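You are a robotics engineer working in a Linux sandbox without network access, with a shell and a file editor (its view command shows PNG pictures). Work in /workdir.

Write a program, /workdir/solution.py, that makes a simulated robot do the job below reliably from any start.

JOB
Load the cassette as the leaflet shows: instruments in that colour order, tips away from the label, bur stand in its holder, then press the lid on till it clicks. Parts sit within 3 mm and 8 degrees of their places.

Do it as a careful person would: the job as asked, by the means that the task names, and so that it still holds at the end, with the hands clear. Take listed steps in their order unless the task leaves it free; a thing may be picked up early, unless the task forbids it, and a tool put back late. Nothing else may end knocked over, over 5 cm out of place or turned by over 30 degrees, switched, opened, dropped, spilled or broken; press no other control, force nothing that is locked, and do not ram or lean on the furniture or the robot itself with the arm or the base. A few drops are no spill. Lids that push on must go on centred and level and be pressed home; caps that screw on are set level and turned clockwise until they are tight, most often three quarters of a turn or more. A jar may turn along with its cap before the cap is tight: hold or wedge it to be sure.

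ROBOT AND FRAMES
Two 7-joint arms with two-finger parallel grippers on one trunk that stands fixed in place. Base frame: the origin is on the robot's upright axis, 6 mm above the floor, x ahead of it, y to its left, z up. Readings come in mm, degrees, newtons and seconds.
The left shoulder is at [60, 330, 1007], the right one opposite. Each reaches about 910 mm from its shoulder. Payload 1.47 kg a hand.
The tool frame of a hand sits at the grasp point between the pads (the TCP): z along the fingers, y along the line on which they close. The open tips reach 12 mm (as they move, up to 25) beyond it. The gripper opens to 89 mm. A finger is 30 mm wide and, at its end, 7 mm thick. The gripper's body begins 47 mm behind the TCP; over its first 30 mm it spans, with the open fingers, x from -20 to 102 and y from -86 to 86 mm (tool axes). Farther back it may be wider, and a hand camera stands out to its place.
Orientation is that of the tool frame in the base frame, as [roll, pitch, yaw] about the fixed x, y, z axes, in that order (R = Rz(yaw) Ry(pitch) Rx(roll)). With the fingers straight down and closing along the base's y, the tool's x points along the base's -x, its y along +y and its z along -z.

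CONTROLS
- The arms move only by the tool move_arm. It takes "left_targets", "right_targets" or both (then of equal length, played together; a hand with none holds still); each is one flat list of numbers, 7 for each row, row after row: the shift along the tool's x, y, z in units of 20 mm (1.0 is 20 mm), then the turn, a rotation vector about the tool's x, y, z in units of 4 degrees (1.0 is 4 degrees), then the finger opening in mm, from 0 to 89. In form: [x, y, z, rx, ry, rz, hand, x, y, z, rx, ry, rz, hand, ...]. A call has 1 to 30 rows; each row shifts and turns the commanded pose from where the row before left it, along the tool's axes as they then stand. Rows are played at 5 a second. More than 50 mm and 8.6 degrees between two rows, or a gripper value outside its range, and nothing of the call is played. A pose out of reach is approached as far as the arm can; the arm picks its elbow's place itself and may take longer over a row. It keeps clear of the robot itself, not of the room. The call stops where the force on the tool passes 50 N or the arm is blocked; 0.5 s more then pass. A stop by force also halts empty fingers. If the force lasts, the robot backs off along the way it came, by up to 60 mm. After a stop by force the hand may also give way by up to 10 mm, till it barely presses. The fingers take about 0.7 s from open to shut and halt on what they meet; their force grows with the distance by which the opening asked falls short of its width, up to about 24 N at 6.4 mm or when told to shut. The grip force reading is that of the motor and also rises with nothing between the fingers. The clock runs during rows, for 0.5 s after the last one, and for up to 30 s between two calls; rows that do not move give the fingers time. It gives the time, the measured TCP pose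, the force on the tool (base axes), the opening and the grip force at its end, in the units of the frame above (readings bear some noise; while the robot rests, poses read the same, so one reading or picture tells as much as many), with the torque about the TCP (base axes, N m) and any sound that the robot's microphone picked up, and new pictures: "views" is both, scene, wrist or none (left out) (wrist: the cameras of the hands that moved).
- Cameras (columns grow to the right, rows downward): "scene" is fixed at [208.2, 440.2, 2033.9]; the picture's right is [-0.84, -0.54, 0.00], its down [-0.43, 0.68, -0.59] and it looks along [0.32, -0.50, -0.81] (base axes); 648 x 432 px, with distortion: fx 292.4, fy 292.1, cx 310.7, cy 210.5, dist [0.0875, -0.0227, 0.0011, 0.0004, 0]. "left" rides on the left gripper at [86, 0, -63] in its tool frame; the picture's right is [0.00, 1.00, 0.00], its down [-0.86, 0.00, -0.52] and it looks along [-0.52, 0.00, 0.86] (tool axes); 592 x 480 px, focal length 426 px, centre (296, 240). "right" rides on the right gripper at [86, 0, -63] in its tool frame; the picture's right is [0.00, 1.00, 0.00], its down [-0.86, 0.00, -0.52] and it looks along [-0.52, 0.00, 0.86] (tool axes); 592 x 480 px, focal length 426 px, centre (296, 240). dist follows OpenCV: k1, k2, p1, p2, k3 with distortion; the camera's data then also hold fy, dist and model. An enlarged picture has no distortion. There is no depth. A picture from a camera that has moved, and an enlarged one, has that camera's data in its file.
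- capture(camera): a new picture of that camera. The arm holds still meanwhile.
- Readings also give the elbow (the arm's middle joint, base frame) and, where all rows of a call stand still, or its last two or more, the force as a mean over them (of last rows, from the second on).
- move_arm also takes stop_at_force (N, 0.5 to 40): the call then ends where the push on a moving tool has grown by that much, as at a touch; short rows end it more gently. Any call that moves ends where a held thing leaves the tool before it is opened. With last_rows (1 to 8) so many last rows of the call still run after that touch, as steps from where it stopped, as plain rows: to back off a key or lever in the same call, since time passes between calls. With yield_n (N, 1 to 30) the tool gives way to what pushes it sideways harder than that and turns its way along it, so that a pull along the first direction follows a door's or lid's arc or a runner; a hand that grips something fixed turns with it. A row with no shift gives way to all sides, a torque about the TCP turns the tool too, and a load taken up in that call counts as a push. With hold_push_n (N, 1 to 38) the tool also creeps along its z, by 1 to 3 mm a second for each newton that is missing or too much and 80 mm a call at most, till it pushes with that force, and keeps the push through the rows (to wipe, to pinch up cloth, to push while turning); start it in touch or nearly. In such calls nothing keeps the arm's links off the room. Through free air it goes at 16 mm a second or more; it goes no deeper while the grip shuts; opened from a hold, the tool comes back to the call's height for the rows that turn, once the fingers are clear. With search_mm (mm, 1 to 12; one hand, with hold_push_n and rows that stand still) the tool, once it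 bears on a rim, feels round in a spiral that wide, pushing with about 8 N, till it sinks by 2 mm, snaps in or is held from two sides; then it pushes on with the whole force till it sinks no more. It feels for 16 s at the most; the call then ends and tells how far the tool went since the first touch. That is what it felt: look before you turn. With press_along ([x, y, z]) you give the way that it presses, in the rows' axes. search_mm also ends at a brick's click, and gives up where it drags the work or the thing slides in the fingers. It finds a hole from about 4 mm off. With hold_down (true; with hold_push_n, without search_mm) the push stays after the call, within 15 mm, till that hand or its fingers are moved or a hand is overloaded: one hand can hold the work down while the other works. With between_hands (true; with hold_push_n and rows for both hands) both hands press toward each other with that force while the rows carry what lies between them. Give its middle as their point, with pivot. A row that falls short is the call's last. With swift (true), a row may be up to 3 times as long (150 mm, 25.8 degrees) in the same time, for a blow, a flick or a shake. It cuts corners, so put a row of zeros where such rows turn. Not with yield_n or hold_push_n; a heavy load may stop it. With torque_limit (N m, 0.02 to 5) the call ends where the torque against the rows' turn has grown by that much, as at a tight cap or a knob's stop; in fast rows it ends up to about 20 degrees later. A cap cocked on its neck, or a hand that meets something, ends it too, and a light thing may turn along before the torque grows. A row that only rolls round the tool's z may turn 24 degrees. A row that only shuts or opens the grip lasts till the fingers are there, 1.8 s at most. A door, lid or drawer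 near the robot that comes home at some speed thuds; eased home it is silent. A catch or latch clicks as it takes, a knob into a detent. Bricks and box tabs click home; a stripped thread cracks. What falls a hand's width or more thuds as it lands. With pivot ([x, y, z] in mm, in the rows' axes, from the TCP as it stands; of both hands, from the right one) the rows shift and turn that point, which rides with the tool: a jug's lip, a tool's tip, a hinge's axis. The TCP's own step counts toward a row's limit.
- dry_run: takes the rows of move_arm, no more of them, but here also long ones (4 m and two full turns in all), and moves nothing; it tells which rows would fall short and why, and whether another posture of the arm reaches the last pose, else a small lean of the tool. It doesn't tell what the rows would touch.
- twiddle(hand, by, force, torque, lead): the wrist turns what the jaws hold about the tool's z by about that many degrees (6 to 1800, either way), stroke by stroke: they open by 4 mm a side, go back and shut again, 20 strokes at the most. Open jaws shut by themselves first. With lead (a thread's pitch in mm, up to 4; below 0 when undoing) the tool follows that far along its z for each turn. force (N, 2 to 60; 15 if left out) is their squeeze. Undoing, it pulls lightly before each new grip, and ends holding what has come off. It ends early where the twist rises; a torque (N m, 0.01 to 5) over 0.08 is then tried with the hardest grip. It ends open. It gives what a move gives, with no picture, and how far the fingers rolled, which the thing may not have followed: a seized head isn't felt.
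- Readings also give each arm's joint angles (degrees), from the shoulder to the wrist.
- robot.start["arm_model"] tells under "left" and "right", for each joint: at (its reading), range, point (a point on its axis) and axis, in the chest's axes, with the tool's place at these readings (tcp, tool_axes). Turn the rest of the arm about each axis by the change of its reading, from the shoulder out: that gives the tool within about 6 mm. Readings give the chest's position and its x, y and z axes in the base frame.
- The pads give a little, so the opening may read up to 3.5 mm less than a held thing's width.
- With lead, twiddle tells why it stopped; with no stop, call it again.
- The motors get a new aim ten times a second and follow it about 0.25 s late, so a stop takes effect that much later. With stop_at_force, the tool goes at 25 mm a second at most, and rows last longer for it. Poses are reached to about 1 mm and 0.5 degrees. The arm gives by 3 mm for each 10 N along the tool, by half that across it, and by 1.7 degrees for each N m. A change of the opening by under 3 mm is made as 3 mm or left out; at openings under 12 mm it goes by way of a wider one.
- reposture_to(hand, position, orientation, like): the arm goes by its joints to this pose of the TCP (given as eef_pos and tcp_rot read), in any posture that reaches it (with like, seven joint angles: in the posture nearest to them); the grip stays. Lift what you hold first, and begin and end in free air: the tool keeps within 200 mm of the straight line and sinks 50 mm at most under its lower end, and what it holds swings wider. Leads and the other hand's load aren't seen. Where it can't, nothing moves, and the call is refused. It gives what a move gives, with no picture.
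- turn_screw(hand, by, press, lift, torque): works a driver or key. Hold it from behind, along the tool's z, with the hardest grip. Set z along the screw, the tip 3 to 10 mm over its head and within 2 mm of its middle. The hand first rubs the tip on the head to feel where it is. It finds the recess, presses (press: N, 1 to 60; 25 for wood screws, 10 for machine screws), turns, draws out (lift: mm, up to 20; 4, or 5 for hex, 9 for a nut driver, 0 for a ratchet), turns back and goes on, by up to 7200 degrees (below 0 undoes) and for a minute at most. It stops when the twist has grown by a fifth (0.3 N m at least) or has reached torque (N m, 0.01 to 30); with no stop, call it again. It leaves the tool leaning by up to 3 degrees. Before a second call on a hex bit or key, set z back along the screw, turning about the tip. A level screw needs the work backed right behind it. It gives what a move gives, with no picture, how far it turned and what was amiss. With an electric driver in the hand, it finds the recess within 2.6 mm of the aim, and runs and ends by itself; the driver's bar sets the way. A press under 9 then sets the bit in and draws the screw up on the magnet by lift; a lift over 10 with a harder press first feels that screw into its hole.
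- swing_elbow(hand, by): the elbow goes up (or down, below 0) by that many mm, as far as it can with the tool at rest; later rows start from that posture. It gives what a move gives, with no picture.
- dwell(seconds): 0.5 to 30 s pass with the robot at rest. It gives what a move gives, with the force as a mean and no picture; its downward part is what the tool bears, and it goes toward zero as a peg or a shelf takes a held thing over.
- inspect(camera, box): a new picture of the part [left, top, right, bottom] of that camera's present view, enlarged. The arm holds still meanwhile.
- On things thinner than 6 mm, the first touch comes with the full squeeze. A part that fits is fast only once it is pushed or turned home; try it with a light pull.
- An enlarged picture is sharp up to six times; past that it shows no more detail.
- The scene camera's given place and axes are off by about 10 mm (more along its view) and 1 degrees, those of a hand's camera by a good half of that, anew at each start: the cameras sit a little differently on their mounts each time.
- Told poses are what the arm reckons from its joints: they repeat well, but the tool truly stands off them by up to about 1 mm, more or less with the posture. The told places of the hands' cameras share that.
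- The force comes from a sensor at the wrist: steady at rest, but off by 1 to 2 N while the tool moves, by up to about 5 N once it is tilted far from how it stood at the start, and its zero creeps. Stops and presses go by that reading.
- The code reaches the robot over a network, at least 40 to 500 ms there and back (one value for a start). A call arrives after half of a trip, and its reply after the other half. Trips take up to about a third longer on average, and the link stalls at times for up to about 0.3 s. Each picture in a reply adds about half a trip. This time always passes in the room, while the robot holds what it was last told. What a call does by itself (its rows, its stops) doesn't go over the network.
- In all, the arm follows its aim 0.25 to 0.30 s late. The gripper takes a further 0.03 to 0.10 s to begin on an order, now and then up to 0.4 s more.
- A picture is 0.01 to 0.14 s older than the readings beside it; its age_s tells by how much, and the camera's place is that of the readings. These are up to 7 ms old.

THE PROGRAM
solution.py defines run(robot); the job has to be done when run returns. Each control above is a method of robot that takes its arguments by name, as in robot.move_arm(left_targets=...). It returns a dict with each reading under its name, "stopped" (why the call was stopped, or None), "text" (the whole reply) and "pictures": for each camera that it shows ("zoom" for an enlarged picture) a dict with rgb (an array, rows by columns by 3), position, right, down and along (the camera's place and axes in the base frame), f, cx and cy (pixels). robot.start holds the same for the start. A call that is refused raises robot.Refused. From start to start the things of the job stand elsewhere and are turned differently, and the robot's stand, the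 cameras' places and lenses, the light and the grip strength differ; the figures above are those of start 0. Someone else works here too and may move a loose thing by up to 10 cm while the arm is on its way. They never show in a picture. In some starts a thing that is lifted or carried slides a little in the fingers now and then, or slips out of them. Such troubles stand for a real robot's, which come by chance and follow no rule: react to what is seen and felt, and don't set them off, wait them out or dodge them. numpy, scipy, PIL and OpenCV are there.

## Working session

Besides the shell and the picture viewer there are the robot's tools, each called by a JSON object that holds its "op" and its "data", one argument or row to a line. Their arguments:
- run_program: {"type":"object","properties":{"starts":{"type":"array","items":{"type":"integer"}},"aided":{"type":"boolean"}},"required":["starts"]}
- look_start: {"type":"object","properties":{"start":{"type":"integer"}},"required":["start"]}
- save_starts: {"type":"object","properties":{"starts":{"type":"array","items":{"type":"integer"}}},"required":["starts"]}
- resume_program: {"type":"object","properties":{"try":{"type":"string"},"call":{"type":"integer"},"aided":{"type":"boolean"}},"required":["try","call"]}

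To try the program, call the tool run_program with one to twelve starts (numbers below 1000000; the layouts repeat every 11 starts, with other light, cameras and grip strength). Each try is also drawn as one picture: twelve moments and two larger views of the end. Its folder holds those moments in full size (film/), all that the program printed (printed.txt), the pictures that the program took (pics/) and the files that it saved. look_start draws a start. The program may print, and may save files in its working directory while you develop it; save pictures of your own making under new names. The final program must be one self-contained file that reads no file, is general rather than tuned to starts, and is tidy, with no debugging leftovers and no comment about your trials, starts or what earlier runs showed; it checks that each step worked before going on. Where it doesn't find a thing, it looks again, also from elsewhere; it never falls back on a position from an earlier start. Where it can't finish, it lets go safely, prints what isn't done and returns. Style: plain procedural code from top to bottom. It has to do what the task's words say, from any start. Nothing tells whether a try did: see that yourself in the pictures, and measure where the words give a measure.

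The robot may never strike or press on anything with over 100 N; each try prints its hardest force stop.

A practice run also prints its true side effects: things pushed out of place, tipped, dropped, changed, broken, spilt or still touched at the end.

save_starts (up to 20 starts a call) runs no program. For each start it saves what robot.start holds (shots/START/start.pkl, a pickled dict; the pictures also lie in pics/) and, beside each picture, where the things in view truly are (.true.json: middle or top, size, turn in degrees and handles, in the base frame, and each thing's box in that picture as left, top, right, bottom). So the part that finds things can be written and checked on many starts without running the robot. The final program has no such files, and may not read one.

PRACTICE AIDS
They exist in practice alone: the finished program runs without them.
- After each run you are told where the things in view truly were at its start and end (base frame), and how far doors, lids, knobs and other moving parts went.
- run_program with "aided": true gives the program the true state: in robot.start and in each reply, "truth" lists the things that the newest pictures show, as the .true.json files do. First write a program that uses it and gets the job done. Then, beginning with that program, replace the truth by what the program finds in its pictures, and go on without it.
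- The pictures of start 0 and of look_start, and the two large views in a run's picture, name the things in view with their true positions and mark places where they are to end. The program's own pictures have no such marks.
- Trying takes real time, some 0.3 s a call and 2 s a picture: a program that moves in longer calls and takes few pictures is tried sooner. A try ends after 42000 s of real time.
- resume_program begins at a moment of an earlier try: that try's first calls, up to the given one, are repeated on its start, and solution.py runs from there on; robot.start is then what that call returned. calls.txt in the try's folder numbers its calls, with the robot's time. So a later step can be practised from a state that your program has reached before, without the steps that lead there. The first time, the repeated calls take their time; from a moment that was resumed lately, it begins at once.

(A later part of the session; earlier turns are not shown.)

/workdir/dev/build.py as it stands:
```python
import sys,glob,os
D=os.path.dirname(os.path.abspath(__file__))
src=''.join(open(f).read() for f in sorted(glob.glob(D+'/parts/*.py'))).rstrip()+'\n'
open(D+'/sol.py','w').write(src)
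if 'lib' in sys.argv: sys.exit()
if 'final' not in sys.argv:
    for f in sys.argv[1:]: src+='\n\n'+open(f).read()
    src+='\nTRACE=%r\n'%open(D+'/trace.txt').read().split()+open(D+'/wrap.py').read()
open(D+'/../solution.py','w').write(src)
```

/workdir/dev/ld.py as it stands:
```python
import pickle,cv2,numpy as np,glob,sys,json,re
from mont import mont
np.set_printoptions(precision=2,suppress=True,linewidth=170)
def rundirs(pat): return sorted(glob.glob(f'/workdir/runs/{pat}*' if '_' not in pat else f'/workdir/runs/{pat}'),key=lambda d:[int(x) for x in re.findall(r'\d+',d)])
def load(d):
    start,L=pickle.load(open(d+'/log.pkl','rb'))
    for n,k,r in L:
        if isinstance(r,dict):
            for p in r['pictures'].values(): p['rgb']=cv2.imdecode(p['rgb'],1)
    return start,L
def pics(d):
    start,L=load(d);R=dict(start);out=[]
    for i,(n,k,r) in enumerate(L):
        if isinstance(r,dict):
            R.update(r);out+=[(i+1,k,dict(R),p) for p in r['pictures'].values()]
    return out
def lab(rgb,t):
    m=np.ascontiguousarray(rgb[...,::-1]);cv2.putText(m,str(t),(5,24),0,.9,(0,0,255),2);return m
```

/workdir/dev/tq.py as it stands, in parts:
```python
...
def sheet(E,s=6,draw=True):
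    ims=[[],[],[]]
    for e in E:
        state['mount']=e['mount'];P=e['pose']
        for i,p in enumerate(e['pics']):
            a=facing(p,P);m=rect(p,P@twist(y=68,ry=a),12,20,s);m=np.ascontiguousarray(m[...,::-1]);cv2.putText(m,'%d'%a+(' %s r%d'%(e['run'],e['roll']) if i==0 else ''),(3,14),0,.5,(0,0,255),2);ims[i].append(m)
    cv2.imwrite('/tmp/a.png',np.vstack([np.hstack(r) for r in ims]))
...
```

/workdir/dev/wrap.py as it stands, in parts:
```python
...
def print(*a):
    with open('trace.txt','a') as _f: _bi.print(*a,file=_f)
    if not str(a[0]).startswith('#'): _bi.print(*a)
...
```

```bash
cd /workdir/dev; cat parts/60_plan.py
```

```text
# ---------------------------------------------------------------- choosing a grasp

def kind_of(name):
    return "instrument" if name in INSTRUMENTS else name


def title(name):
    return {"stand": "the bur stand", "lid": "the lid"}.get(name, f"the {name} instrument")


def seat(name):
    """Where a thing belongs, in the cassette's frame."""
    if name in INSTRUMENTS:
        return twist(SLOTS[state["order"].index(name)], z=SEAT_HEIGHT["instrument"])
    return twist(*(HOLDER if name == "stand" else WALL)[0], SEAT_HEIGHT[name])


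def goal_of(name):
    return state["where"]["cassette"] @ seat(name)


def balls(pose, points, radius):
    return np.c_[apply(pose, points), np.full(len(points), radius)]


def rim(middle, halves, heights):
    xs, ys = [np.linspace(-half, half, int(half / 2) + 2) for half in halves]
    return np.r_[grid(xs, ys[[0, -1]], heights), grid(xs[[0, -1]], ys, heights)] + [*middle, 0]


def body(name, pose):
    """A thing's shape as balls: rows of x, y, z and radius."""
    if name == "cassette":
        return np.r_[balls(pose, rim(*WALL[:2], [4, 12, 20, WALL[2] - 1]), 1),
                     balls(pose, rim(*HOLDER[:2], [HOLDER[2] - 2.3]), 2.3),
                     balls(pose, grid(range(-130, 80, 4), [-30, 30], [6, 13.5]), 3.3)]
    if name == "board":
        return np.r_[balls(pose, rim((24, 0), (155, 105), [8]), 2.5),
                     balls(pose, grid(range(-122, 123, 4), [-30, 30], [11, 18.5]), 3.3)]
    if name == "lid":
        return np.r_[balls(pose, grid(range(-132, 133, 12), range(-90, 91, 12), [-6]), 7),
                     balls(pose, grid(range(-24, 25, 6), [0], [11]), 7)]
    if name == "stand":
        return balls(pose, grid([-7, 0, 7], range(-20, 21, 5), [5, 12, 20]), 5)
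    return np.r_[balls(pose, grid([0], range(-78, 40, 4), [0]), 6),
                 balls(pose, grid([0], range(46, 83, 4), [0]), 3)]


def lowest_point(poses, gap):
    """The height of the lowest corner of the fingers at these tool poses."""
    corners = np.concatenate([grid([-half, half], [-gap / 2 - thick, gap / 2 + thick],
                                   [fingertip(gap) - back]) for back, thick, half in FINGER])
    return (poses[..., 2, :3] @ corners.T).min(-1) + poses[..., 2, 3]


def pinch(place, side, lean, bite, width, spare, cost, exact=True):
    """A grasp from above a place on a thing: the tool's pose in its frame, widths and a cost."""
    slope = np.sin(np.radians(lean))
    # The point of the fingertip that is set over the place moves toward its lower corner.
    anchor = -15 * np.clip(lean / 40, -1, 1)
    height = 15 * abs(slope) + anchor * slope - bite
    pose = (place @ twist(rx=side) @ twist(z=height, ry=-lean) @ twist(rx=180)
            @ twist(-anchor, 0, -fingertip(width)))
    shallow = max(0, min(width - 5.5, 8.5) - bite + 9 * abs(slope))
    return {"pose": pose, "width": width, "gap": width + spare, "exact": exact,
            "cost": cost + (side / 28) ** 2 + shallow ** 2 / 4}


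def instrument_grasps():
    """The ways to hold an instrument. Shallow, narrow ones fit between two close neighbours."""
    sides = [0, *np.outer([5, 10, 15, 20, 25, 32], [1, -1]).ravel()]
    holds = [*itertools.product(sides, (0, 6, -6, 12, -12, 18, -18, 25, 32, 40),
                                (3, 5, 7, 9, 11), [5.5]),
             *itertools.product(sides[:5], (0, 6, -6, 12, -12, 18, 25), (2, 3, 4, 5.5), [3])]
    return [pinch(twist(y=along, rz=heading), side, lean, bite, 12, spare,
                  abs(along) / 20 + 2 * (along != 0) + 0.8 * (heading == 270) + 5 * (spare < 5))
            for heading in (90, 270) for along in (0, -15, -30, -52, -68, 15, 28)
            for side, lean, bite, spare in holds]


def lid_grasps():
    """The ways to hold the lid: by the sides or by the ends of its handle."""
    return [pinch(twist(z=18, rz=heading + turn), 0, lean, 14, width, 8, cost)
            for heading, width, cost in ((0, 14, 0), (90, 62, 2))
            for turn in (0, 180) for lean in range(-18, 49, 3)]


def stand_grasps():
    """The ways to hold the bur stand. Skewed and off-centre ones let the arm reach farther."""
    # Heading, width between the pads, offset toward the near side, cost.
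    holds = [(90, 24, 0, 0), (90, 24, 9, 3), (90, 24, 18, 7), (0, 50, 0, 3), (0, 50, 6, 6)]
    for skew in (-1, 1):
        holds += [(90 + 12 * skew, 24, 0, 8), (90 + 12 * skew, 24, 15, 14), (12 * skew, 50, 0, 11),
                  (26 * skew, 55, 0, 14), (26 * skew, 55, 4, 18)]
    ways = itertools.product(holds, (0, 180), (0, 3, -3), range(-18, 55, 4), (7, 9, 12, 14))
    return [pinch(twist(z=STAND_SIZE[2], rz=heading + turn) @ twist(-offset), side, lean, bite,
                  width, 20 if heading % 90 else 8, cost + abs(side), heading % 90 == 0)
            for (heading, width, offset, cost), turn, side, lean, bite in ways
            if lean > 40 or not offset]


def fallen_stand_grasps():
    """Further ways to hold the bur stand: from all round, by its ends, its sides or two edges."""
    # Heading, skew, roll, width between the pads, opening to spare.
    holds = [(0, 0, 0, 50, 8), (0, 18, 0, 50, 14), (0, -18, 0, 50, 14), (90, 0, 0, 24, 8),
             (90, 0, 34, 27, 8), (90, 0, -34, 27, 8), (90, 0, 90, 24, 18)]
    ways = itertools.product(holds, (0, 180), range(-174, 180, 6), (-8, 0, 8), (-4, 0, 4))
    return [{"pose": twist(*centre_of("stand"), rx=skew, ry=roll)
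             @ tool_pose([0, 0, 0], heading + turn, lean)
             @ twist(offset, 0, depth - fingertip(width)),
             "width": width, "gap": width + spare, "exact": False,
             "cost": 4 + abs(skew) + abs(roll) / 3 + abs(offset) / 8 + (4 - depth) ** 2 / 16}
            for (heading, skew, roll, width, spare), turn, lean, offset, depth in ways
            if skew or roll or not -18 <= lean <= 54]


def reach_costs(hand, poses):
    """How awkward these tool poses are for an arm; infinite where they cannot be taken."""
    spare, turn = slack(hand, twist(z=15) @ poses), abs(wrist_angle(hand, poses))
    tilt = np.degrees(np.arccos(np.clip(-poses[:, 2, 2], -1, 1)))
    housing = poses[:, 2, :3] @ grid([-20, 102], [-86, 86], [-47]).T + poses[:, 2, 3:]
    possible = ((spare > 4) & (turn < WRIST_LIMIT) & (tilt < 56)
                & (housing.min(1) > table_height() + 37))
    costs = np.maximum(12 - spare, 0) / 8 + np.maximum(turn - 120, 0) / 15 + (tilt / 22.5) ** 2
    return np.where(possible, costs, np.inf)


def clearance_cost(pose, gap, obstacles, floor):
    """Grows as the open fingers at a tool pose come close to other things."""
    x, y, z = apply(inv(pose), obstacles[:, :3]).T
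    room = lowest_point(pose, gap) - floor + 1
    for back, thick, half in FINGER:
        outside = [abs(x) - half, abs(y) - gap / 2 - thick, z - fingertip(gap) + back]
        room = (norm(np.maximum(outside, 0), axis=0) - obstacles[:, 3]).min(initial=room)
    return np.inf if room < 0 else 2 * max(0, 2.5 - room) ** 2


def surroundings(name, pose):
    """The balls of all else near a thing at a pose, and the height of the ground there."""
    others = dict(state["where"], board=state["board"])
    obstacles = np.concatenate([body(other, others[other]) for other in others if other != name])
    own = body(name, pose)
    floor = np.clip((own[:, 2] - own[:, 3]).min(), table_height(), table_height() + FLOOR_HEIGHT)
    return obstacles[norm(obstacles[:, :3] - apply(pose, centre_of(name)), axis=1) < 110], floor


def best_grasp(name, origin, target, exact, limit):
    """The cheapest (cost, hand, grasp) that works at both poses, or None."""
    grasps = [grasp for grasp in state["grasps"][kind_of(name)] if grasp["exact"] or not exact]
    poses, costs = (np.array([grasp[key] for grasp in grasps]) for key in ("pose", "cost"))
    around = [(end, surroundings(name, end)) for end in (origin, target)]
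    best = None
    for hand in SIDE:
        totals = costs + reach_costs(hand, origin @ poses) + reach_costs(hand, target @ poses)
        for failed_hand, failed in state["failed"]:
            difference = abs(origin @ poses - failed) * [60, 60, 60, 1]
            totals += 4 * (failed_hand == hand) * np.exp(-(difference.max((1, 2)) / 10) ** 2)
        for index in np.argsort(totals):
            if totals[index] >= limit:
                break
            grasp = grasps[index]
            cost = totals[index] + sum(clearance_cost(end @ grasp["pose"], grasp["gap"], *things)
                                       for end, things in around)
            if cost < limit:
                limit, best = cost, (cost, hand, grasp)
    return best


def in_the_way(name, pose):
    """The other loose things that take up the room of a part at this pose."""
    own, found = body(name, pose), []
    for other in set(INSTRUMENTS + ["stand"]) - {name} if name != "lid" else ():
        theirs = body(other, state["where"][other])
        gaps = norm(own[:, None, :2] - theirs[:, :2], axis=2) - own[:, 3:] - theirs[:, 3]
        if gaps.min() < 1:
            found.append(other)
    return sorted(found)


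def rests(name):
    """Free places where a thing can be put down to take it anew."""
    if name == "lid":  # crosswise on the cassette's walls
        places = [goal_of(name) @ twist(z=9, rz=turn) for turn in range(0, 360, 30) if turn % 180]
    elif name == "stand":
        places = [twist(z=4 - BOARD_SEAT_HEIGHT) @ notch @ twist(y=y, rz=turn)
                  for notch in list(state["notches"].values())[::2]
                  for y in (-67, 67) for turn in range(0, 360, 45)]
    else:
        slots = [] if in_the_way(name, goal_of(name)) else list(map(goal_of, INSTRUMENTS))
        places = [notch @ twist(rz=turn)
                  for notch in list(state["notches"].values()) + slots for turn in (0, 180)]
    return [place for place in places if not in_the_way(name, place)]


def tipped(pose, turn):
    """The bur stand on level ground, this many degrees nearer to upright than at a pose."""
    x, y, z = pose[2, :3]
    axis, angle = ("rx", bearing([z, y])) if abs(y) > 0.75 else ("ry", bearing([z, -x]))
    attitude = twist(**{axis: np.sign(angle) * max(abs(angle) - turn, 0)})
    return twist(z=-apply(attitude, np.r_[corners_of("stand"), BURS])[:, 2].min()) @ attitude


def tipping_moves(pose, places):
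    """Moves that set the fallen bur stand on an edge from which it tips toward upright."""
    return [(place @ tipped(pose, turn), penalty, None)
            for turn, penalty in ((64, 0), (56, 3), (47, 10)) for place in places]


def cheapest_move(name, origin, moves, limit):
    """The best (cost, hand, grasp, target) of moves given as (target, penalty, moves to follow)."""
    best = None
    for target, penalty, onward in moves:
        exact = over_cassette(target[:3, 3])
        first = limit > penalty and best_grasp(name, origin, target, exact, limit - penalty)
        if not first:
            continue
        second = cheapest_move(name, target, onward, limit - penalty - first[0]) if onward else [0]
        if second:
            limit = penalty + first[0] + second[0]
            best = (limit, *first[1:], target)
    return best


def plan(name):
    """The next move of a thing as (hand, grasp, target): to its seat, or to a rest on the way."""
    origin, goal = state["where"][name], goal_of(name)
    detour = 7 + 5 * state["rested"].count(name)
    if name == "stand" and origin[2, 2] < np.cos(np.radians(12)):
        moves = tipping_moves(origin, rests(name))
        for rest in rests(name):
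            on_the_spot = [rest @ twist(rz=turn) for turn in range(0, 360, 45)]
            moves.append((rest @ tipped(origin, 0), detour + 8, tipping_moves(origin, on_the_spot)))
    else:
        turns = [0] if name in INSTRUMENTS else [0, 180]
        home = [(goal @ twist(rz=turn), 0, None) for turn in turns]
        moves = [] if in_the_way(name, goal) else list(home)
        moves += [(rest, detour, home) for rest in rests(name)]
    best = cheapest_move(name, origin, moves, 70)
    return best and best[1:]


def plan_stroke(name):
    """How shut fingertips can roll an instrument into the open: (hand, start, shift) or None."""
    origin = state["where"][name]
    obstacles, floor = surroundings(name, origin)
    room = {}
    for side in (-1, 1):
        beside = body(name, origin @ twist(5 * side))
        room[side] = norm(beside[:, None, :3] - obstacles[:, :3], axis=2).min(1, initial=30).sum()
    side = max(room, key=room.get)
    strokes = grid(range(0, 360, 90), (0, -20, -40), range(-30, 31, 10), (-15, 0, 15),
                   (2, 3.5, 5, 8, 11))
    best, limit = None, np.inf
    for heading, along, tilt, roll, overhang in strokes:
        across, lengthwise = (7, 15) if heading % 180 else (15, 7)
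        height = HANDLE[1, 1] + lengthwise * abs(direction(tilt)[1])
        start = (origin @ twist(y=along, ry=roll)
                 @ twist(side * (across - overhang), z=height, rx=tilt)
                 @ tool_pose(fingertip(0) * UP, heading))
        # The instrument rolls half as far as the fingers go.
        shift = twist(*side * (2 * overhang + 1) * (origin @ twist(ry=roll / 2))[:3, 0])
        ends = np.array([start, shift @ start])
        cost = 30 / overhang + abs(along + 20) / 10 + abs(roll) / 8
        cost += sum(clearance_cost(end, 0, obstacles, floor) for end in ends)
        for hand in SIDE:
            total = cost + reach_costs(hand, ends).sum()
            if total < limit:
                best, limit = (hand, start, shift), total
    return best
```

```bash
cd /workdir/dev; cat parts/70_handle.py parts/80_job.py
```

```text
# ---------------------------------------------------------------- picking up and putting down

def holding(hand, grasp):
    return abs(reading(hand, "finger_gap") - grasp["width"]) < 4


def withdraw(hand):
    """Draw the fingers back along their length, then up."""
    back = state["aim"][hand] @ twist(z=-18)
    lift = max(10, table_height() + 60 - lowest_point(back, state["gap"][hand]))
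    move(hand, (back, 5), (within_reach(hand, twist(z=lift) @ back), 20))


def raised(name, hand, pose, hold):
    """The tool pose that holds a thing above a pose, high enough to be carried."""
    own = body(name, pose)
    lowest = min((own[:, 2] - own[:, 3]).min(), lowest_point(pose @ hold, 12) + 3)
    lift = max(table_height() + CARRY_HEIGHT - lowest, 20)
    return within_reach(hand, twist(z=lift) @ pose @ hold, 3)


def approach(hand, pose, gap):
    """Bring the open fingers down to a tool pose. Tells whether they got there without a touch."""
    return (travel(hand, within_reach(hand, twist(z=22) @ pose @ twist(z=-22), 2), gap)
            and not touches(hand, (pose @ twist(z=-22), 5), (pose @ twist(z=-14), 4))
            and not touches(hand, (pose, 2.5)) and is_at(hand, pose))


def pick_up(name, hand, grasp):
    """Grip a thing and lift it. Returns the tool's pose in its frame, or None if it isn't held."""
    origin = state["where"][name]
    pose = origin @ grasp["pose"]
    arrived = approach(hand, pose, grasp["gap"])
    if arrived:
        set_gap(hand, 0, rows=4)
    if not (arrived and holding(hand, grasp)):
        state["failed"].append((hand, pose))
        set_gap(hand, grasp["gap"])
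        withdraw(hand)
        return None
    # The pads centre the thing between them; any other error of the tool stays in the hold.
    error = inv(pose) @ tool(hand)
    hold = grasp["pose"] @ twist(error[0, 3], 0, error[2, 3], ry=turn_of(error)[1])
    move(hand, (twist(z=12) @ pose, 3), (raised(name, hand, origin, hold), 10))
    return hold if holding(hand, grasp) else None


def lower(name, hand, target, hold):
    """Lower a held thing until it bears, feeling round for a tight seat. Tells whether it sits."""
    shifts, force, tolerance = [twist()], 3, 9
    if name not in INSTRUMENTS and over_cassette(target[:3, 3]):
        shifts += [twist(*1.5 * direction(angle)) for angle in (90, 270, 0, 180, 45, 135, 225, 315)]
        shifts += [twist(rz=-1.2), twist(rz=1.2)]
        force, tolerance = 6, 2.5
    for shift in shifts:
        pose = target @ shift @ hold
        if not touches(hand, (twist(z=13 if name == "lid" else 9) @ pose, 4)):
            move(hand, (twist(z=-force) @ pose, 0.9), stop_at_force=force)
        height = tool(hand)[2, 3] - pose[2, 3]
        if reading(hand, "finger_gap") < 6 or not -4.5 < height < 14:
            break
        if height < tolerance:
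            return True
    return False


def let_go(name, hand, grasp, hold):
    state["where"][name] = tool(hand) @ inv(hold)
    set_gap(hand, min(grasp["gap"], grasp["width"] + (4.5 if name in INSTRUMENTS else 7)), rows=4)
    withdraw(hand)


def follow_cassette(hand):
    """Find the cassette from higher up, with a thing in the hand. How far it has moved, or None."""
    here, before = state["aim"][hand], middle_of("cassette")
    for distance in (300, 400):
        travel(hand, viewpoint(hand, here, before, distance), step=CARRY_STEP)
        picture = look(hand)
        if track_cassette(picture):
            return 0
        seen = detect_plate("cassette", picture, [before[2]])
        if seen:
            set_cassette(seen[0])
            return norm(middle_of("cassette") - before)
    return None


def deliver(name, hand, grasp, hold, target):
    """Carry the held thing to a target and lower it there. Tells whether it sits."""
    in_cassette, local = over_cassette(target[:3, 3]), inv(state["where"]["cassette"]) @ target
    moved = None
    for _ in range(4):
        arrived = travel(hand, raised(name, hand, target, hold), step=CARRY_STEP)
        if not (arrived and holding(hand, grasp)):
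            break
        if name == "lid" or not in_cassette:
            return lower(name, hand, target, hold)
        if track_cassette(look(hand)) or moved == 0:
            return lower(name, hand, state["where"]["cassette"] @ local, hold)
        moved = follow_cassette(hand)
        target = state["where"]["cassette"] @ local
        if moved is None or slack(hand, target @ hold) < 1:
            break
    return False


def roll_clear(name):
    """Roll a fallen instrument away from what it lies against. False if there is no way to."""
    stroke = name in INSTRUMENTS and middle_of(name)[2] < table_height() + 16 and plan_stroke(name)
    if not stroke:
        return False
    hand, start, shift = stroke
    if (travel(hand, within_reach(hand, twist(z=40) @ start), 0)
            and not touches(hand, (twist(z=15) @ start, 5), (twist(z=5) @ start, 4))
            and touches(hand, (twist(z=-4) @ start, 0.6), force=3)):
        pressed = twist(z=-1.3) @ state["aim"][hand]
        move(hand, (pressed, 0.5), (shift @ pressed, 1), stop_at_force=12)
    withdraw(hand)
    return True


def roll_in_place(name, angle):
    """Turn an instrument about its axis, stroke by stroke. False if there is no room for that."""
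    origin = state["where"][name]
    options = [(found[0] + strokes, strokes, found) for strokes in range(1, int(abs(angle) / 10) + 2)
               if (found := best_grasp(name, origin, origin @ twist(ry=angle / strokes), True, 40))]
    if not options:
        return False
    _, strokes, (_, hand, grasp) = min(options)
    arc = [(origin @ twist(ry=part) @ grasp["pose"], 4) for part in np.linspace(0, angle / strokes, 6)]
    for stroke in range(strokes if approach(hand, arc[0][0], grasp["gap"]) else 0):
        if stroke and touches(hand, *arc[::-1], force=6):
            break
        set_gap(hand, 0, rows=4)
        turned = holding(hand, grasp) and not touches(hand, *arc, force=12)
        set_gap(hand, grasp["gap"], rows=4)
        if not turned:
            state["failed"].append((hand, arc[0][0]))
            break
    withdraw(hand)
    return True


def draw_cassette_nearer():
    """Hook the near wall of a cassette that stands far out and pull. Tells whether it came."""
    cassette = state["where"]["cassette"]
    hand = nearer_hand(cassette[:3, 3])
    to_robot = -cassette[0, :2]
    distances = np.subtract(WALL[1], 12) / (abs(to_robot) + 1e-6)
    spot = [*distances.min() * to_robot, WALL[2] - 7 + fingertip(0)]
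    poses = [cassette @ tool_pose(spot, heading - 90 * distances.argmin()) for heading in (90, 270)]
    pose = min(poses, key=lambda one: abs(wrist_angle(hand, one)))
    if cassette[0, 3] < 700 or slack(hand, pose) < 4 or not travel(hand, twist(z=40) @ pose, 0):
        return False
    if not touches(hand, (pose, 4)):
        move(hand, (twist(-48) @ pose, 3), stop_at_force=15)
        move(hand, (twist(3) @ state["aim"][hand], 2))
    withdraw(hand)
    review_cassette()
    return middle_of("cassette")[0] < cassette[0, 3] - 10


def transfer(name, hand, grasp, target):
    """Move a thing to a target; if it finds no seat there, put it back. False if it was lost."""
    origin = state["where"][name]
    hold = pick_up(name, hand, grasp)
    if hold is None:
        return False
    if name == "lid":  # it goes back to where it lay first, which uncovers the cassette
        first = state.setdefault("lid_place", origin)
        places = np.array([origin, first, first @ twist(rz=180)])
        origin = places[np.argmin(reach_costs(hand, places @ hold) + [100, 0, 0])]
    if deliver(name, hand, grasp, hold, target):
        let_go(name, hand, grasp, hold)
        return True
    if holding(hand, grasp):
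        state["failed"].append((hand, origin @ grasp["pose"]))
        move(hand, (raised(name, hand, tool(hand) @ inv(hold), hold), 10))
        travel(hand, raised(name, hand, origin, hold), step=CARRY_STEP)
    if not holding(hand, grasp):
        state["where"][name] = tool(hand) @ inv(hold)
        withdraw(hand)
        return False
    move(hand, (twist(z=8) @ origin @ hold, 4), (twist(z=-3) @ origin @ hold, 1), stop_at_force=4)
    let_go(name, hand, grasp, hold)
    review_cassette(skip=name)
    return True


# ---------------------------------------------------------------- the job

def misplacement(name):
    """How far a thing is from its seat, in mm; two degrees count as one mm.

    Its height counts for less, since that is seen least well and the seat decides it.
    """
    error = inv(goal_of(name)) @ state["where"][name]
    if name in INSTRUMENTS:
        angle, weights = np.degrees(np.arccos(np.clip(error[1, 1], -1, 1))), [0.7, 1, 0.35]
    else:
        angle = min(norm(turn_of(error @ twist(rz=turn))) for turn in (0, 180))
        weights = [0.7, 1, 0.6]
    return max(norm(error[:3, 3] * weights), angle / 2)


def put_in_place(name, waiting=()):
    """Move a thing until it is seen to sit in its place."""
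    looks = []
    for attempt in range(20):
        if looks and misplacement(name) < (3 if name == "lid" else min(1.5 + attempt / 12, 2.5)):
            break
        if name == "lid":
            load_parts(state["order"] + ["stand"])
        blockers = [other for other in in_the_way(name, goal_of(name)) if other not in waiting]
        if blockers and not over_cassette(middle_of(name), 15):
            put_in_place(blockers[0], (*waiting, name))
            looks = []
        step = plan(name)
        if step:
            hand, grasp, target = step
            pose = state["where"][name] @ grasp["pose"]
        elif looks and misplacement(name) < 2.9:
            break
        elif looks and not (roll_clear(name) or draw_cassette_nearer()):
            raise RuntimeError(f"{title(name)} cannot be gripped where it lies")
        else:
            hand = nearer_hand(middle_of(name))
            pose = tool_pose(middle_of(name), bearing(middle_of(name) - SHOULDER[hand]), 30)
            looks = []
        # A thing is gripped right after a look, if possible from where the hand will come down.
        if len(looks) > 2 or looks and looks[-1][0] == hand and is_near(looks[-1][1], pose):
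            looks = []
            if not transfer(name, hand, grasp, target):
                state["stand_upright"] &= name != "stand"
                find(name)
                if over_cassette(middle_of(name), 60):
                    review_cassette(skip=name)
                continue
            if misplacement(name) > 10:
                state["rested"].append(name)
            pose = state["where"][name] @ grasp["pose"]
        if examine(name, hand, pose):
            looks.append((hand, pose))
            note_notch(name)
        else:
            looks = []
            state["stand_upright"] &= name != "stand" or not state["decoys"]
            state["decoys"].append(middle_of(name))
            find(name)
    else:
        raise RuntimeError(f"{title(name)} does not come to sit in its place")
    state.update(failed=[], rested=[], decoys=[])


def is_near(pose, other):
    difference = inv(pose) @ other
    return norm(difference[:3, 3]) < 75 and norm(turn_of(difference)) < 40


def note_notch(name):
    """Keep the place of an instrument that lies in the board's rack, as a rest for later."""
    if name in INSTRUMENTS and name not in state["notches"]:
        pose = state["where"][name]
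        local = inv(state["board"]) @ pose
        lined_up = abs(local[1, 1]) > 0.998 and abs(local[1, 3]) < 6 and abs(local[0, 3]) < 125
        if lined_up and abs(local[2, 3] - BOARD_SEAT_HEIGHT) < 3:
            state["notches"][name] = twist(*pose[:3, 3], rz=bearing(pose[:, 0]))
            state["board"] = state["board"] @ twist(y=local[1, 3] / len(state["notches"]))


def review_cassette(skip=None):
    """Measure the cassette and the parts in it anew, from a view of the whole of it."""
    if over_cassette(middle_of("lid"), 60):
        return
    hand = nearer_hand(middle_of("cassette"))
    for _ in range(2):
        cassette = state["where"]["cassette"]
        views = [viewpoint(hand, cassette @ tool_pose([0, 0, 0], heading, 20), cassette[:3, 3], 280)
                 for heading in (90, 270)]
        travel(hand, min(views, key=lambda view: abs(wrist_angle(hand, view))), OPEN)
        picture = look(hand)
        if track_cassette(picture):
            break
        find_cassette()
    for name in INSTRUMENTS + ["stand"]:
        if name != skip and over_cassette(middle_of(name)):
            pose, share = fit_part(name, [picture], state["where"][name],
                                   np.array([5, 5, 0.02, 0.01, 0.01, 5]), (8, 6, 4))
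            if is_convincing(name, share):
                state["where"][name] = settled(name, pose)
            else:
                find(name)


def load_instrument(name):
    """Put an instrument in its place and, if it has rolled, turn its tip down again."""
    for _ in range(4):
        put_in_place(name)
        roll, fit = measure_roll(name)
        if fit > 0.5 and abs(roll) < 7:
            return
        if fit > 0.5 and not roll_in_place(name, -roll):
            break
    print(f"The {name} instrument may lie rolled about its axis.")


def load_parts(names):
    """Put parts in their places, until a look at the whole cassette shows them all there."""
    for tolerance in (2.5, 1.8, 2.1, 2.5, 2.9):
        astray = [name for name in names if misplacement(name) > tolerance]
        if not astray:
            return
        for name in astray:
            if name in INSTRUMENTS:
                load_instrument(name)
            else:
                put_in_place(name)
        review_cassette()
    raise RuntimeError("the parts do not stay in their places")


def press_lid():
    """Press on the lid's handle with shut fingers. Tells whether it was heard to click."""
    top = state["where"]["lid"] @ twist(z=18)
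    hand = nearer_hand(top[:3, 3])
    outward = bearing(top[:3, 3] - SHOULDER[hand])
    for lean in range(0, 30, 2):
        pose = tool_pose(top[:3, 3], outward, lean) @ twist(15 * (lean > 0), 0, -fingertip(0))
        if slack(hand, pose) > 10:
            break
    travel(hand, within_reach(hand, twist(z=30) @ pose), 0)
    move(hand, (twist(z=5) @ pose, 5), (twist(z=-3) @ pose, 1), stop_at_force=4)
    if abs(tool(hand)[2, 3] - pose[2, 3]) < 4:
        for force in (14, 24, 32, 38, 38):
            # The arm bends sideways as it presses, so the tool gives way to that.
            eased = twist(*0.08 * reading(hand, "ft_force")[:2]) @ state["aim"][hand]
            move(hand, *[(eased, 5)] * 10, hold_push_n=force, press_along=(-pose[2, :3]).tolist())
            if state["clicked"]:
                break
        else:
            move(hand, *[(twist(z=-2) @ state["aim"][hand], 0.5)] * 4)
    state["aim"][hand] = tool(hand)
    travel(hand, within_reach(hand, twist(z=50) @ pose))
    return state["clicked"]


def prepare_job():
    for hand in SIDE:
        unfold(hand)
    find_cassette()
    for hand in SIDE:
        calibrate(hand)
    state["order"] = read_leaflet()
    survey()


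def do_job():
    prepare_job()
    load_parts(state["order"])
    state["to_do"].remove("loading the instruments")
    load_parts(state["order"] + ["stand"])
    state["to_do"].remove("loading the bur stand")
    for _ in range(3):
        state["clicked"] = False
        put_in_place("lid")
        if press_lid():
            return
    raise RuntimeError("the lid does not click")


def clear_hand(hand):
    """Set down whatever the hand still holds, and take the hand out of the way."""
    width = float(reading(hand, "finger_gap"))
    if state["gap"][hand] == 0 and width > 5:
        drop = lowest_point(tool(hand), width) - table_height()
        move(hand, (twist(z=-drop) @ state["aim"][hand], 2), stop_at_force=4)
        set_gap(hand, min(width + 10, OPEN))
        withdraw(hand)
    park(hand)


def run(robot):
    state.clear()
    state.update(robot=robot, reading=dict(robot.start), where={}, notches={}, failed=[], rested=[],
                 to_do=["loading the instruments", "loading the bur stand", "closing the lid"],
                 decoys=[], stand_upright=True, clicked=False, gap={hand: OPEN for hand in SIDE},
                 mount={hand: np.eye(4) for hand in SIDE},
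                 grasps={"instrument": instrument_grasps(), "lid": lid_grasps(),
                         "stand": stand_grasps() + fallen_stand_grasps()})
    state["aim"] = {hand: tool(hand) for hand in SIDE}
    try:
        do_job()
        print("The cassette is loaded and its lid has clicked home.")
    except Exception as trouble:  # whatever it is, the hands still have to let go safely
        print(f"Stopped: {trouble}. Not done: {', '.join(state['to_do'])}.")
    for hand in SIDE:
        try:
            clear_hand(hand)
        except (RuntimeError, robot.Refused) as trouble:
            print(f"The {hand} hand is not clear: {trouble}.")
```

```bash
cd /workdir/dev; cp solution_v1.py ../solution.py; tail -5 ../solution.py; wc ../solution.py; cat wrap.py; cat x_known.py; cat mktips.py; cat tq.py; cat t50.py; cat rl.py; cat ev.py
```

```text
    for hand in SIDE:
        try:
            clear_hand(hand)
        except (RuntimeError, robot.Refused) as trouble:
            print(f"The {hand} hand is not clear: {trouble}.")
 1618  9240 73354 ../solution.py


# ======== development wrapper ========
import pickle as _pk, time as _tm, traceback as _tb
_LOG=[]
import builtins as _bi
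def print(*a):
    with open('trace.txt','a') as _f: _bi.print(*a,file=_f)
    if not str(a[0]).startswith('#'): _bi.print(*a)
class _Rec:
    def __init__(s,r): s._r=r; s.start=r.start; s.Refused=r.Refused
    def __getattr__(s,n):
        def f(**k):
            try: rep=getattr(s._r,n)(**k)
            except s._r.Refused as e:
                _LOG.append((n,k,str(e)));print('#%d REFUSED'%len(_LOG),n,str(e)[:200]);raise
            d=dict(rep);d['pictures']={c:dict(p,rgb=cv2.imencode('.png',p['rgb'])[1]) for c,p in (rep.get('pictures') or {}).items()}
            _LOG.append((n,k,d))
            if rep.get('stopped') or rep.get('heard'): print('#%d t=%.0f'%(len(_LOG),rep['t']),n,'STOP',str(rep.get('stopped'))[:60],'HEARD',rep.get('heard'))
            return rep
        return f
def _fmt(v):
    if isinstance(v,np.ndarray):
        if v.shape==(4,4): return '<'+' '.join('%.1f'%x for x in np.r_[v[:3,3],Rotation.from_matrix(v[:3,:3]).as_euler('yxz',degrees=True)])+'>'
        return str(np.round(v,2).tolist()) if v.size<=8 else 'arr'
    if isinstance(v,dict): return 'pic' if 'rgb' in v else '{'+', '.join(f'{k}:{_fmt(x)}' for k,x in v.items())+'}'
    if isinstance(v,(list,tuple)): return '('+', '.join(_fmt(x) for x in v[:9])+')'
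    if isinstance(v,(float,np.floating)): return '%.2f'%v
    return str(v)
_DEPTH=[0]
def _trace(name):
    g=globals()
    if name not in g: return
    f=g[name]
    def w(*a,**k):
        _DEPTH[0]+=1;t=_tm.process_time()
        try: r=f(*a,**k)
        finally: _DEPTH[0]-=1
        print('#%d'%len(_LOG),' '*_DEPTH[0]+name,' '.join(x for x in a if isinstance(x,str)),'->',_fmt(r),_fmt(state['where'][a[0]]) if name=='examine' else '','[%.1fs]'%(_tm.process_time()-t));return r
    g[name]=w
for _n in TRACE: _trace(_n)
_run=run
def run(robot):
    try:
        _run(_Rec(robot))
        if robot.start.get('truth'): _Rec(robot).capture(camera='scene')
    except Exception: print(_tb.format_exc())
    finally:
        print('END t',state['reading']['t'],'calls',len(_LOG),'cpu',round(_tm.process_time()))
        if not getattr(robot,'replaying',False) is True: _pk.dump((robot.start,_LOG),open('log.pkl','wb'));_pk.dump({k:state.get(k) for k in('where','mount','order','board','notches')},open('state.pkl','wb'))
_li=load_instrument;_done=set();_rng=np.random.default_rng()
def load_instrument(name):
    if name not in _done:
        _done.add(name);put_in_place(name);measure_roll(name)
        a=float(_rng.integers(-180,180));print('#%d KNOWN'%len(_LOG),name,a,roll_in_place(name,a))
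    _li(name)
_tmx=tip_matches;_TM=[]
def tip_matches(name,picture,pose,rolls):
    _TM.append((len(_LOG),name,pose));_pk.dump(_TM,open('tips.pkl','wb'))
    return _tmx(name,picture,pose,rolls)
from tl import *
out=[]
for d in sum([rundirs(a) for a in sys.argv[1:]],[]):
    st,L=pickle.load(open(d+'/log.pkl','rb'));S=pickle.load(open(d+'/state.pkl','rb'));TM=pickle.load(open(d+'/tips.pkl','rb'))
    M={int(w[0][1:]):float(w[4].strip('(,')) for w in map(str.split,open(d+'/trace.txt')) if len(w)>4 and w[1]=='measure_roll'}
    for j in range(0,len(TM),3):
        pp=[]
        for c,n,P in TM[j:j+3]:
            _,k,r=L[c-1];p=dict(r['pictures']['zoom']);p['rgb']=cv2.imdecode(p['rgb'],1);p=prep(k,L[c-3][2],p);del p['balanced'];p['grey']=p['grey'].astype('f2');pp.append(p)
        out.append(dict(run=d[-2:],call=c,name=n,pose=P,pics=pp,mount=S['mount'],roll=M[c]))
pickle.dump(out,open('/tmp/tips.pkl','wb'));print(len(out))
from tp import *
D=pickle.load(open('/tmp/tips.pkl','rb'))
for e in D:
    for p in e['pics']: p['grey']=p['grey'].astype('f4')
def sheet(E,s=6,draw=True):
    ims=[[],[],[]]
    for e in E:
        state['mount']=e['mount'];P=e['pose']
        for i,p in enumerate(e['pics']):
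            a=facing(p,P);m=rect(p,P@twist(y=68,ry=a),12,20,s);m=np.ascontiguousarray(m[...,::-1]);cv2.putText(m,'%d'%a+(' %s r%d'%(e['run'],e['roll']) if i==0 else ''),(3,14),0,.5,(0,0,255),2);ims[i].append(m)
    cv2.imwrite('/tmp/a.png',np.vstack([np.hstack(r) for r in ims]))
if __name__=='__main__': sheet([e for e in D if e['name']==sys.argv[1]][:12])
from tq import *
cv2.setNumThreads(1)
def sc(e,R):
    state['mount']=e['mount'];return np.mean([tip_matches(e['name'],p,e['pose'],R) for p in e['pics']],0)
for n in sys.argv[1:]:
    E=[e for e in D if e['name']==n][:14];R0=[int(e['roll']) for e in E]
    W=WIRES[n]=[list(w) for w in WIRES[n]];V=[(w,j) for i,w in enumerate(W) for j in range(3) if not(j==1 and i<2) and not(i==0 and j==0)]+[(HEAD[n],j) for j in range(len(HEAD.get(n,[])))]
    f=lambda:np.mean([sc(e,[e['roll']])[0] for e in E]);f0=f()
    for st in(.4,.4,.2,.2,.1):
        for e in E: R=e['roll']+np.arange(-14,15,2);e['roll']=R[sc(e,R).argmax()]
        b=f()
        for w,j in V:
            k=st*(4 if w is HEAD['blue'] and j==2 else .5 if len(w)==3 and j==2 else 1)
            for d in(k,-k):
                w[j]+=d;v=f()
                if v>b: b=v;break
                w[j]-=d
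    print(n,round(f0,2),round(b,2),np.round(W,2).tolist(),np.round(HEAD.get(n,[]),2),'\n  ',R0,'\n  ',[int(e['roll']) for e in E],flush=True)
import sys,re
from ld import rundirs
for d in rundirs(sys.argv[1]):
    print('\n==',d[-11:],end='');last=None
    for l in open(d+'/trace.txt'):
        w=l.split()
        if len(w)<3: continue
        if w[1] in('measure_roll','KNOWN','transfer'):
            if w[2]!=last: print('\n',w[0],w[2],end=': ');last=w[2]
            print({'measure_roll':lambda:'%d(%s)'%(float(w[4].strip('(,')),w[5].strip(')')[1:]),'KNOWN':lambda:'K'+w[3],'transfer':lambda:'T' if w[5]=='True' else 'F'}[w[1]](),end=' ')
        elif w[1]=='roll_in_place' and w[4]=='False': print('noroom',end=' ')
        elif 'left the tool' in l: print('DROP',end=' ')
from tl import *
HALF=dict(blue=0,yellow=.5,green=.5,orange=1.5,red=2,purple=2,pink=.5,black=.5)
order='blue yellow green orange red purple pink black'.split()
for d in rundirs(sys.argv[1]):
    try: start,L=pickle.load(open(d+'/log.pkl','rb'))
    except Exception as e: print(d,e);continue
    S=pickle.load(open(d+'/state.pkl','rb'));T={};rel={};ev=[];F=0
    for i,(n,k,r) in enumerate(L):
        if not isinstance(r,dict): ev.append(f'#{i+1}REF');continue
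        tr={short(t['name']):t for t in r.get('truth') or []};T.update(tr)
        for m in tr:
            if 'cassette' in T: rel[m]=(tr[m],T['cassette'])
        if r.get('stopped') and 'left the tool' in r['stopped']: ev.append(f'#{i+1}DROP')
        if r.get('heard'): ev.append(f'#{i+1}{r["heard"]}')
    o=d.split('/')[-1]
    for m in order+['stand','lid']:
        if m not in rel: continue
        t,c=rel[m];my=bearing(S['where']['cassette'][:,0]);yaw=my if abs(wrap(my-c['yaw']))<.8 else c['yaw']
        C=twist(*c['centre'],rz=yaw);p=apply(inv(C),t['centre'])-([-108+25*order.index(m),-HALF[m],2] if m in order else [104,0,2.5] if m=='stand' else [0,0,22])
        dy=wrap(t['yaw']-yaw);dy=dy if m in order else wrap(2*dy)/2
        o+=f" {m[:3]}({p[0]:.1f},{p[1]:.1f},{p[2]:.0f};{dy:.0f},{t['tilt']-(90 if m in order else 0):.0f})"+('!!' if norm(p)>2.5 or abs(dy)>5 or abs(t['tilt']-(90 if m in order else 0))>7 else '')
    print(o,*ev,'|',open(d+'/trace.txt').read().strip().split('\n')[-1])
```

{"op": "run_program", "data": {
  "starts": [100,101]
}}

```text
start 100: the program ran to its end; ended at 907 s after 386 calls; force stops 0; side effects: none; picture: runs/037_start100/film.png
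truly, at the start (base frame, mm): open instrument cassette middle [704.0, 165.0, 753.0], turned 176.0 degrees; blue mouth mirror middle [726.0, -119.0, 756.0], turned 179.0 degrees; yellow dental probe middle [633.0, -117.0, 756.0], turned -1.0 degrees; green gum probe middle [788.0, -120.0, 756.0], turned 179.0 degrees; orange spoon excavator middle [571.0, -115.0, 756.0], turned 179.0 degrees; red filling plugger middle [664.0, -119.0, 756.0], turned -1.0 degrees; purple ball burnisher middle [757.0, -121.0, 756.0], turned -1.0 degrees; pink hand scaler middle [602.0, -116.0, 756.0], turned 179.0 degrees; black cement spatula middle [695.0, -118.0, 756.0], turned 179.0 degrees; gold bur stand middle [826.0, -54.0, 753.0], turned -171.0 degrees; cassette lid middle [649.0, 430.0, 755.0], turned -5.0 degrees
truly, at the end (base frame, mm): open instrument cassette middle [704.0, 165.0, 753.0], turned 176.0 degrees; blue mouth mirror middle [812.0, 158.0, 755.0], turned 176.0 degrees; yellow dental probe middle [787.0, 160.0, 755.0], turned 176.0 degrees; green gum probe middle [762.0, 161.0, 755.0], turned 176.0 degrees; orange spoon excavator middle [737.0, 164.0, 755.0], turned 176.0 degrees; red filling plugger middle [713.0, 167.0, 755.0], turned 176.0 degrees; purple ball burnisher middle [687.0, 168.0, 755.0], turned 176.0 degrees; pink hand scaler middle [663.0, 168.0, 755.0], turned -4.0 degrees; black cement spatula middle [638.0, 170.0, 755.0], turned 176.0 degrees; gold bur stand middle [600.0, 173.0, 756.0], turned 176.0 degrees; cassette lid middle [704.0, 165.0, 775.0], turned -4.0 degrees; blue lid board middle [649.0, 430.0, 741.0], turned -95.0 degrees; teal t-shirt middle [721.0, 834.0, 739.0], its own corners (two of the hem, then the upper outer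 ends) [[493.0, 613.0, 738.0], [436.0, 973.0, 739.0], [804.0, 1125.0, 739.0], [889.0, 583.0, 739.0]], the middle of its top edge [942.0, 869.0, 738.0], 100% lying open
The cassette is loaded and its lid has clicked home.

start 101: the program ran to its end; ended at 521 s after 263 calls; force stops 0; side effects: none; picture: runs/037_start101/film.png
truly, at the start (base frame, mm): open instrument cassette middle [689.0, 23.0, 757.0], turned -95.0 degrees; blue mouth mirror middle [729.0, -255.0, 759.0], turned -180.0 degrees; yellow dental probe middle [636.0, -255.0, 759.0], turned 0.0 degrees; green gum probe middle [791.0, -255.0, 759.0], turned -180.0 degrees; orange spoon excavator middle [574.0, -254.0, 760.0], turned -180.0 degrees; red filling plugger middle [667.0, -257.0, 760.0], turned 0.0 degrees; purple ball burnisher middle [760.0, -257.0, 760.0], turned 0.0 degrees; pink hand scaler middle [605.0, -255.0, 760.0], turned -180.0 degrees; black cement spatula middle [698.0, -255.0, 760.0], turned -180.0 degrees; gold bur stand middle [835.0, -255.0, 757.0], turned 0.0 degrees; cassette lid middle [691.0, 328.0, 759.0], turned 16.0 degrees; white instrument board middle [707.0, -255.0, 751.0], turned -90.0 degrees; blue lid board middle [691.0, 328.0, 745.0], turned -74.0 degrees
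truly, at the end (base frame, mm): open instrument cassette middle [689.0, 23.0, 757.0], turned -95.0 degrees; blue mouth mirror middle [700.0, 131.0, 758.0], turned -96.0 degrees; yellow dental probe middle [697.0, 106.0, 758.0], turned -95.0 degrees; green gum probe middle [695.0, 82.0, 758.0], turned -95.0 degrees; orange spoon excavator middle [692.0, 56.0, 759.0], turned -95.0 degrees; red filling plugger middle [688.0, 31.0, 759.0], turned -95.0 degrees; purple ball burnisher middle [685.0, 7.0, 759.0], turned -95.0 degrees; pink hand scaler middle [686.0, -18.0, 759.0], turned -95.0 degrees; black cement spatula middle [683.0, -43.0, 759.0], turned -95.0 degrees; gold bur stand middle [679.0, -80.0, 760.0], turned 85.0 degrees; cassette lid middle [689.0, 23.0, 779.0], turned -95.0 degrees; teal t-shirt middle [785.0, 742.0, 742.0], its own corners (two of the hem, then the upper outer ends) [[543.0, 536.0, 742.0], [509.0, 900.0, 743.0], [886.0, 1027.0, 743.0], [937.0, 481.0, 743.0]], the middle of its top edge [1008.0, 763.0, 742.0], 100% lying open; blue lid board middle [691.0, 328.0, 745.0], turned -74.0 degrees; white instrument board middle [707.0, -255.0, 751.0], turned -90.0 degrees
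The cassette is loaded and its lid has clicked home.
```

```bash
cd /workdir/dev; python3 build.py lib; cat tp.py; cat tl.py; ls -la /tmp/tips.pkl; python3 - <<'E'
from tq import *
E=[e for e in D if e['name']=='black'];print(len(E))
sheet(E[:9],s=8)
E
```

```text
from tl import *
def zooms(run,src):
    S=pickle.load(open('/workdir/runs/%s/state.pkl'%src,'rb'));state.update(S)
    return [prep(k,r,p) for i,k,r,p in pics(rundirs(run)[0]) if 'box' in k]
def facing(p,P):
    e=apply(inv(P),camera(p)[:3,3]);return np.degrees(np.arctan2(e[0],e[2]))
if __name__=='__main__':
    Z=zooms(sys.argv[1],sys.argv[2]);ims=[[],[],[]]
    for i,p in enumerate(Z):
        n=state['order'][min(i//3,7)];P=state['where'][n];a=facing(p,P)
        m=lab(rect(p,P@twist(y=68,ry=a),11,20,7),'%d'%a)
        ims[i%3].append(m)
    cv2.imwrite('/tmp/a.png',np.vstack([np.hstack(r) for r in ims]))
import subprocess,sys,time
subprocess.run([sys.executable,'/workdir/dev/build.py','lib'])
from ld import *
from sol import *
import sol
state['mount']={h:np.eye(4) for h in SIDE};state.update(decoys=[],failed=[],rested=[],where={})
def show(T): return np.r_[T[:3,3],Rotation.from_matrix(T[:3,:3]).as_euler('yxz',degrees=True)]
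def prep(k,r,p):
    state['reading']=r;return prepare(p,k['camera'])
def truths(d):
    start,L=load(d);T={}
    for r in [start]+[r for n,k,r in L]:
        if isinstance(r,dict):
            for t in r.get('truth') or []: T[short(t['name'])]=t
    return T
def short(n): return {'open':'cassette','cassette':'lid','gold':'stand','white':'board','filling':'leaflet'}.get(n.split()[0],'tray' if 'lid board' in n else n.split()[0])
def old(run):
    out=[]
    for l in pickle.load(open(f'/workdir/runs/{run}_start2/log.pkl','rb')):
        h=l['hand'];state['reading']={h+'_eef_pos':l['pose'][0],h+'_tcp_rot':Rotation.from_matrix(l['pose'][1]).as_euler('xyz',degrees=True),h+'_finger_gap':l['gap']}
        out.append(dict(prepare(l['pic'],h),tag=l['tag'],truth={short(t['name']):t for t in l['truth'] or []}))
    state['mount']={'left':twist(2.09,-2.77,-.35,-.37,-.4,-1.16),'right':twist(.5,1.9,1.4,-.14,.19,-.65)}
    return out
def rect(pic,T,w,h,s=2,img=None):
    u,v=np.meshgrid(np.arange(-w,w,1/s),np.arange(h,-h,-1/s));uv=project(pic,T,np.dstack([u,v,0*u])).astype('f4')
    return cv2.remap(pic['rgb'] if img is None else img,uv,None,cv2.INTER_CUBIC)
def dots(m,uv,c=(0,255,0),s=1,r=1):
    for p in np.reshape(uv,(-1,2)):
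        if np.isfinite(p).all() and abs(p).max()<5000: cv2.circle(m,tuple(np.round(((p+.5)*s-.5)*16).astype(int).tolist()),16*r,c,-1,cv2.LINE_AA,4)
    return m
-rw-r--r-- 1 agent agent 486201715 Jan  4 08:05 /tmp/tips.pkl
14
```

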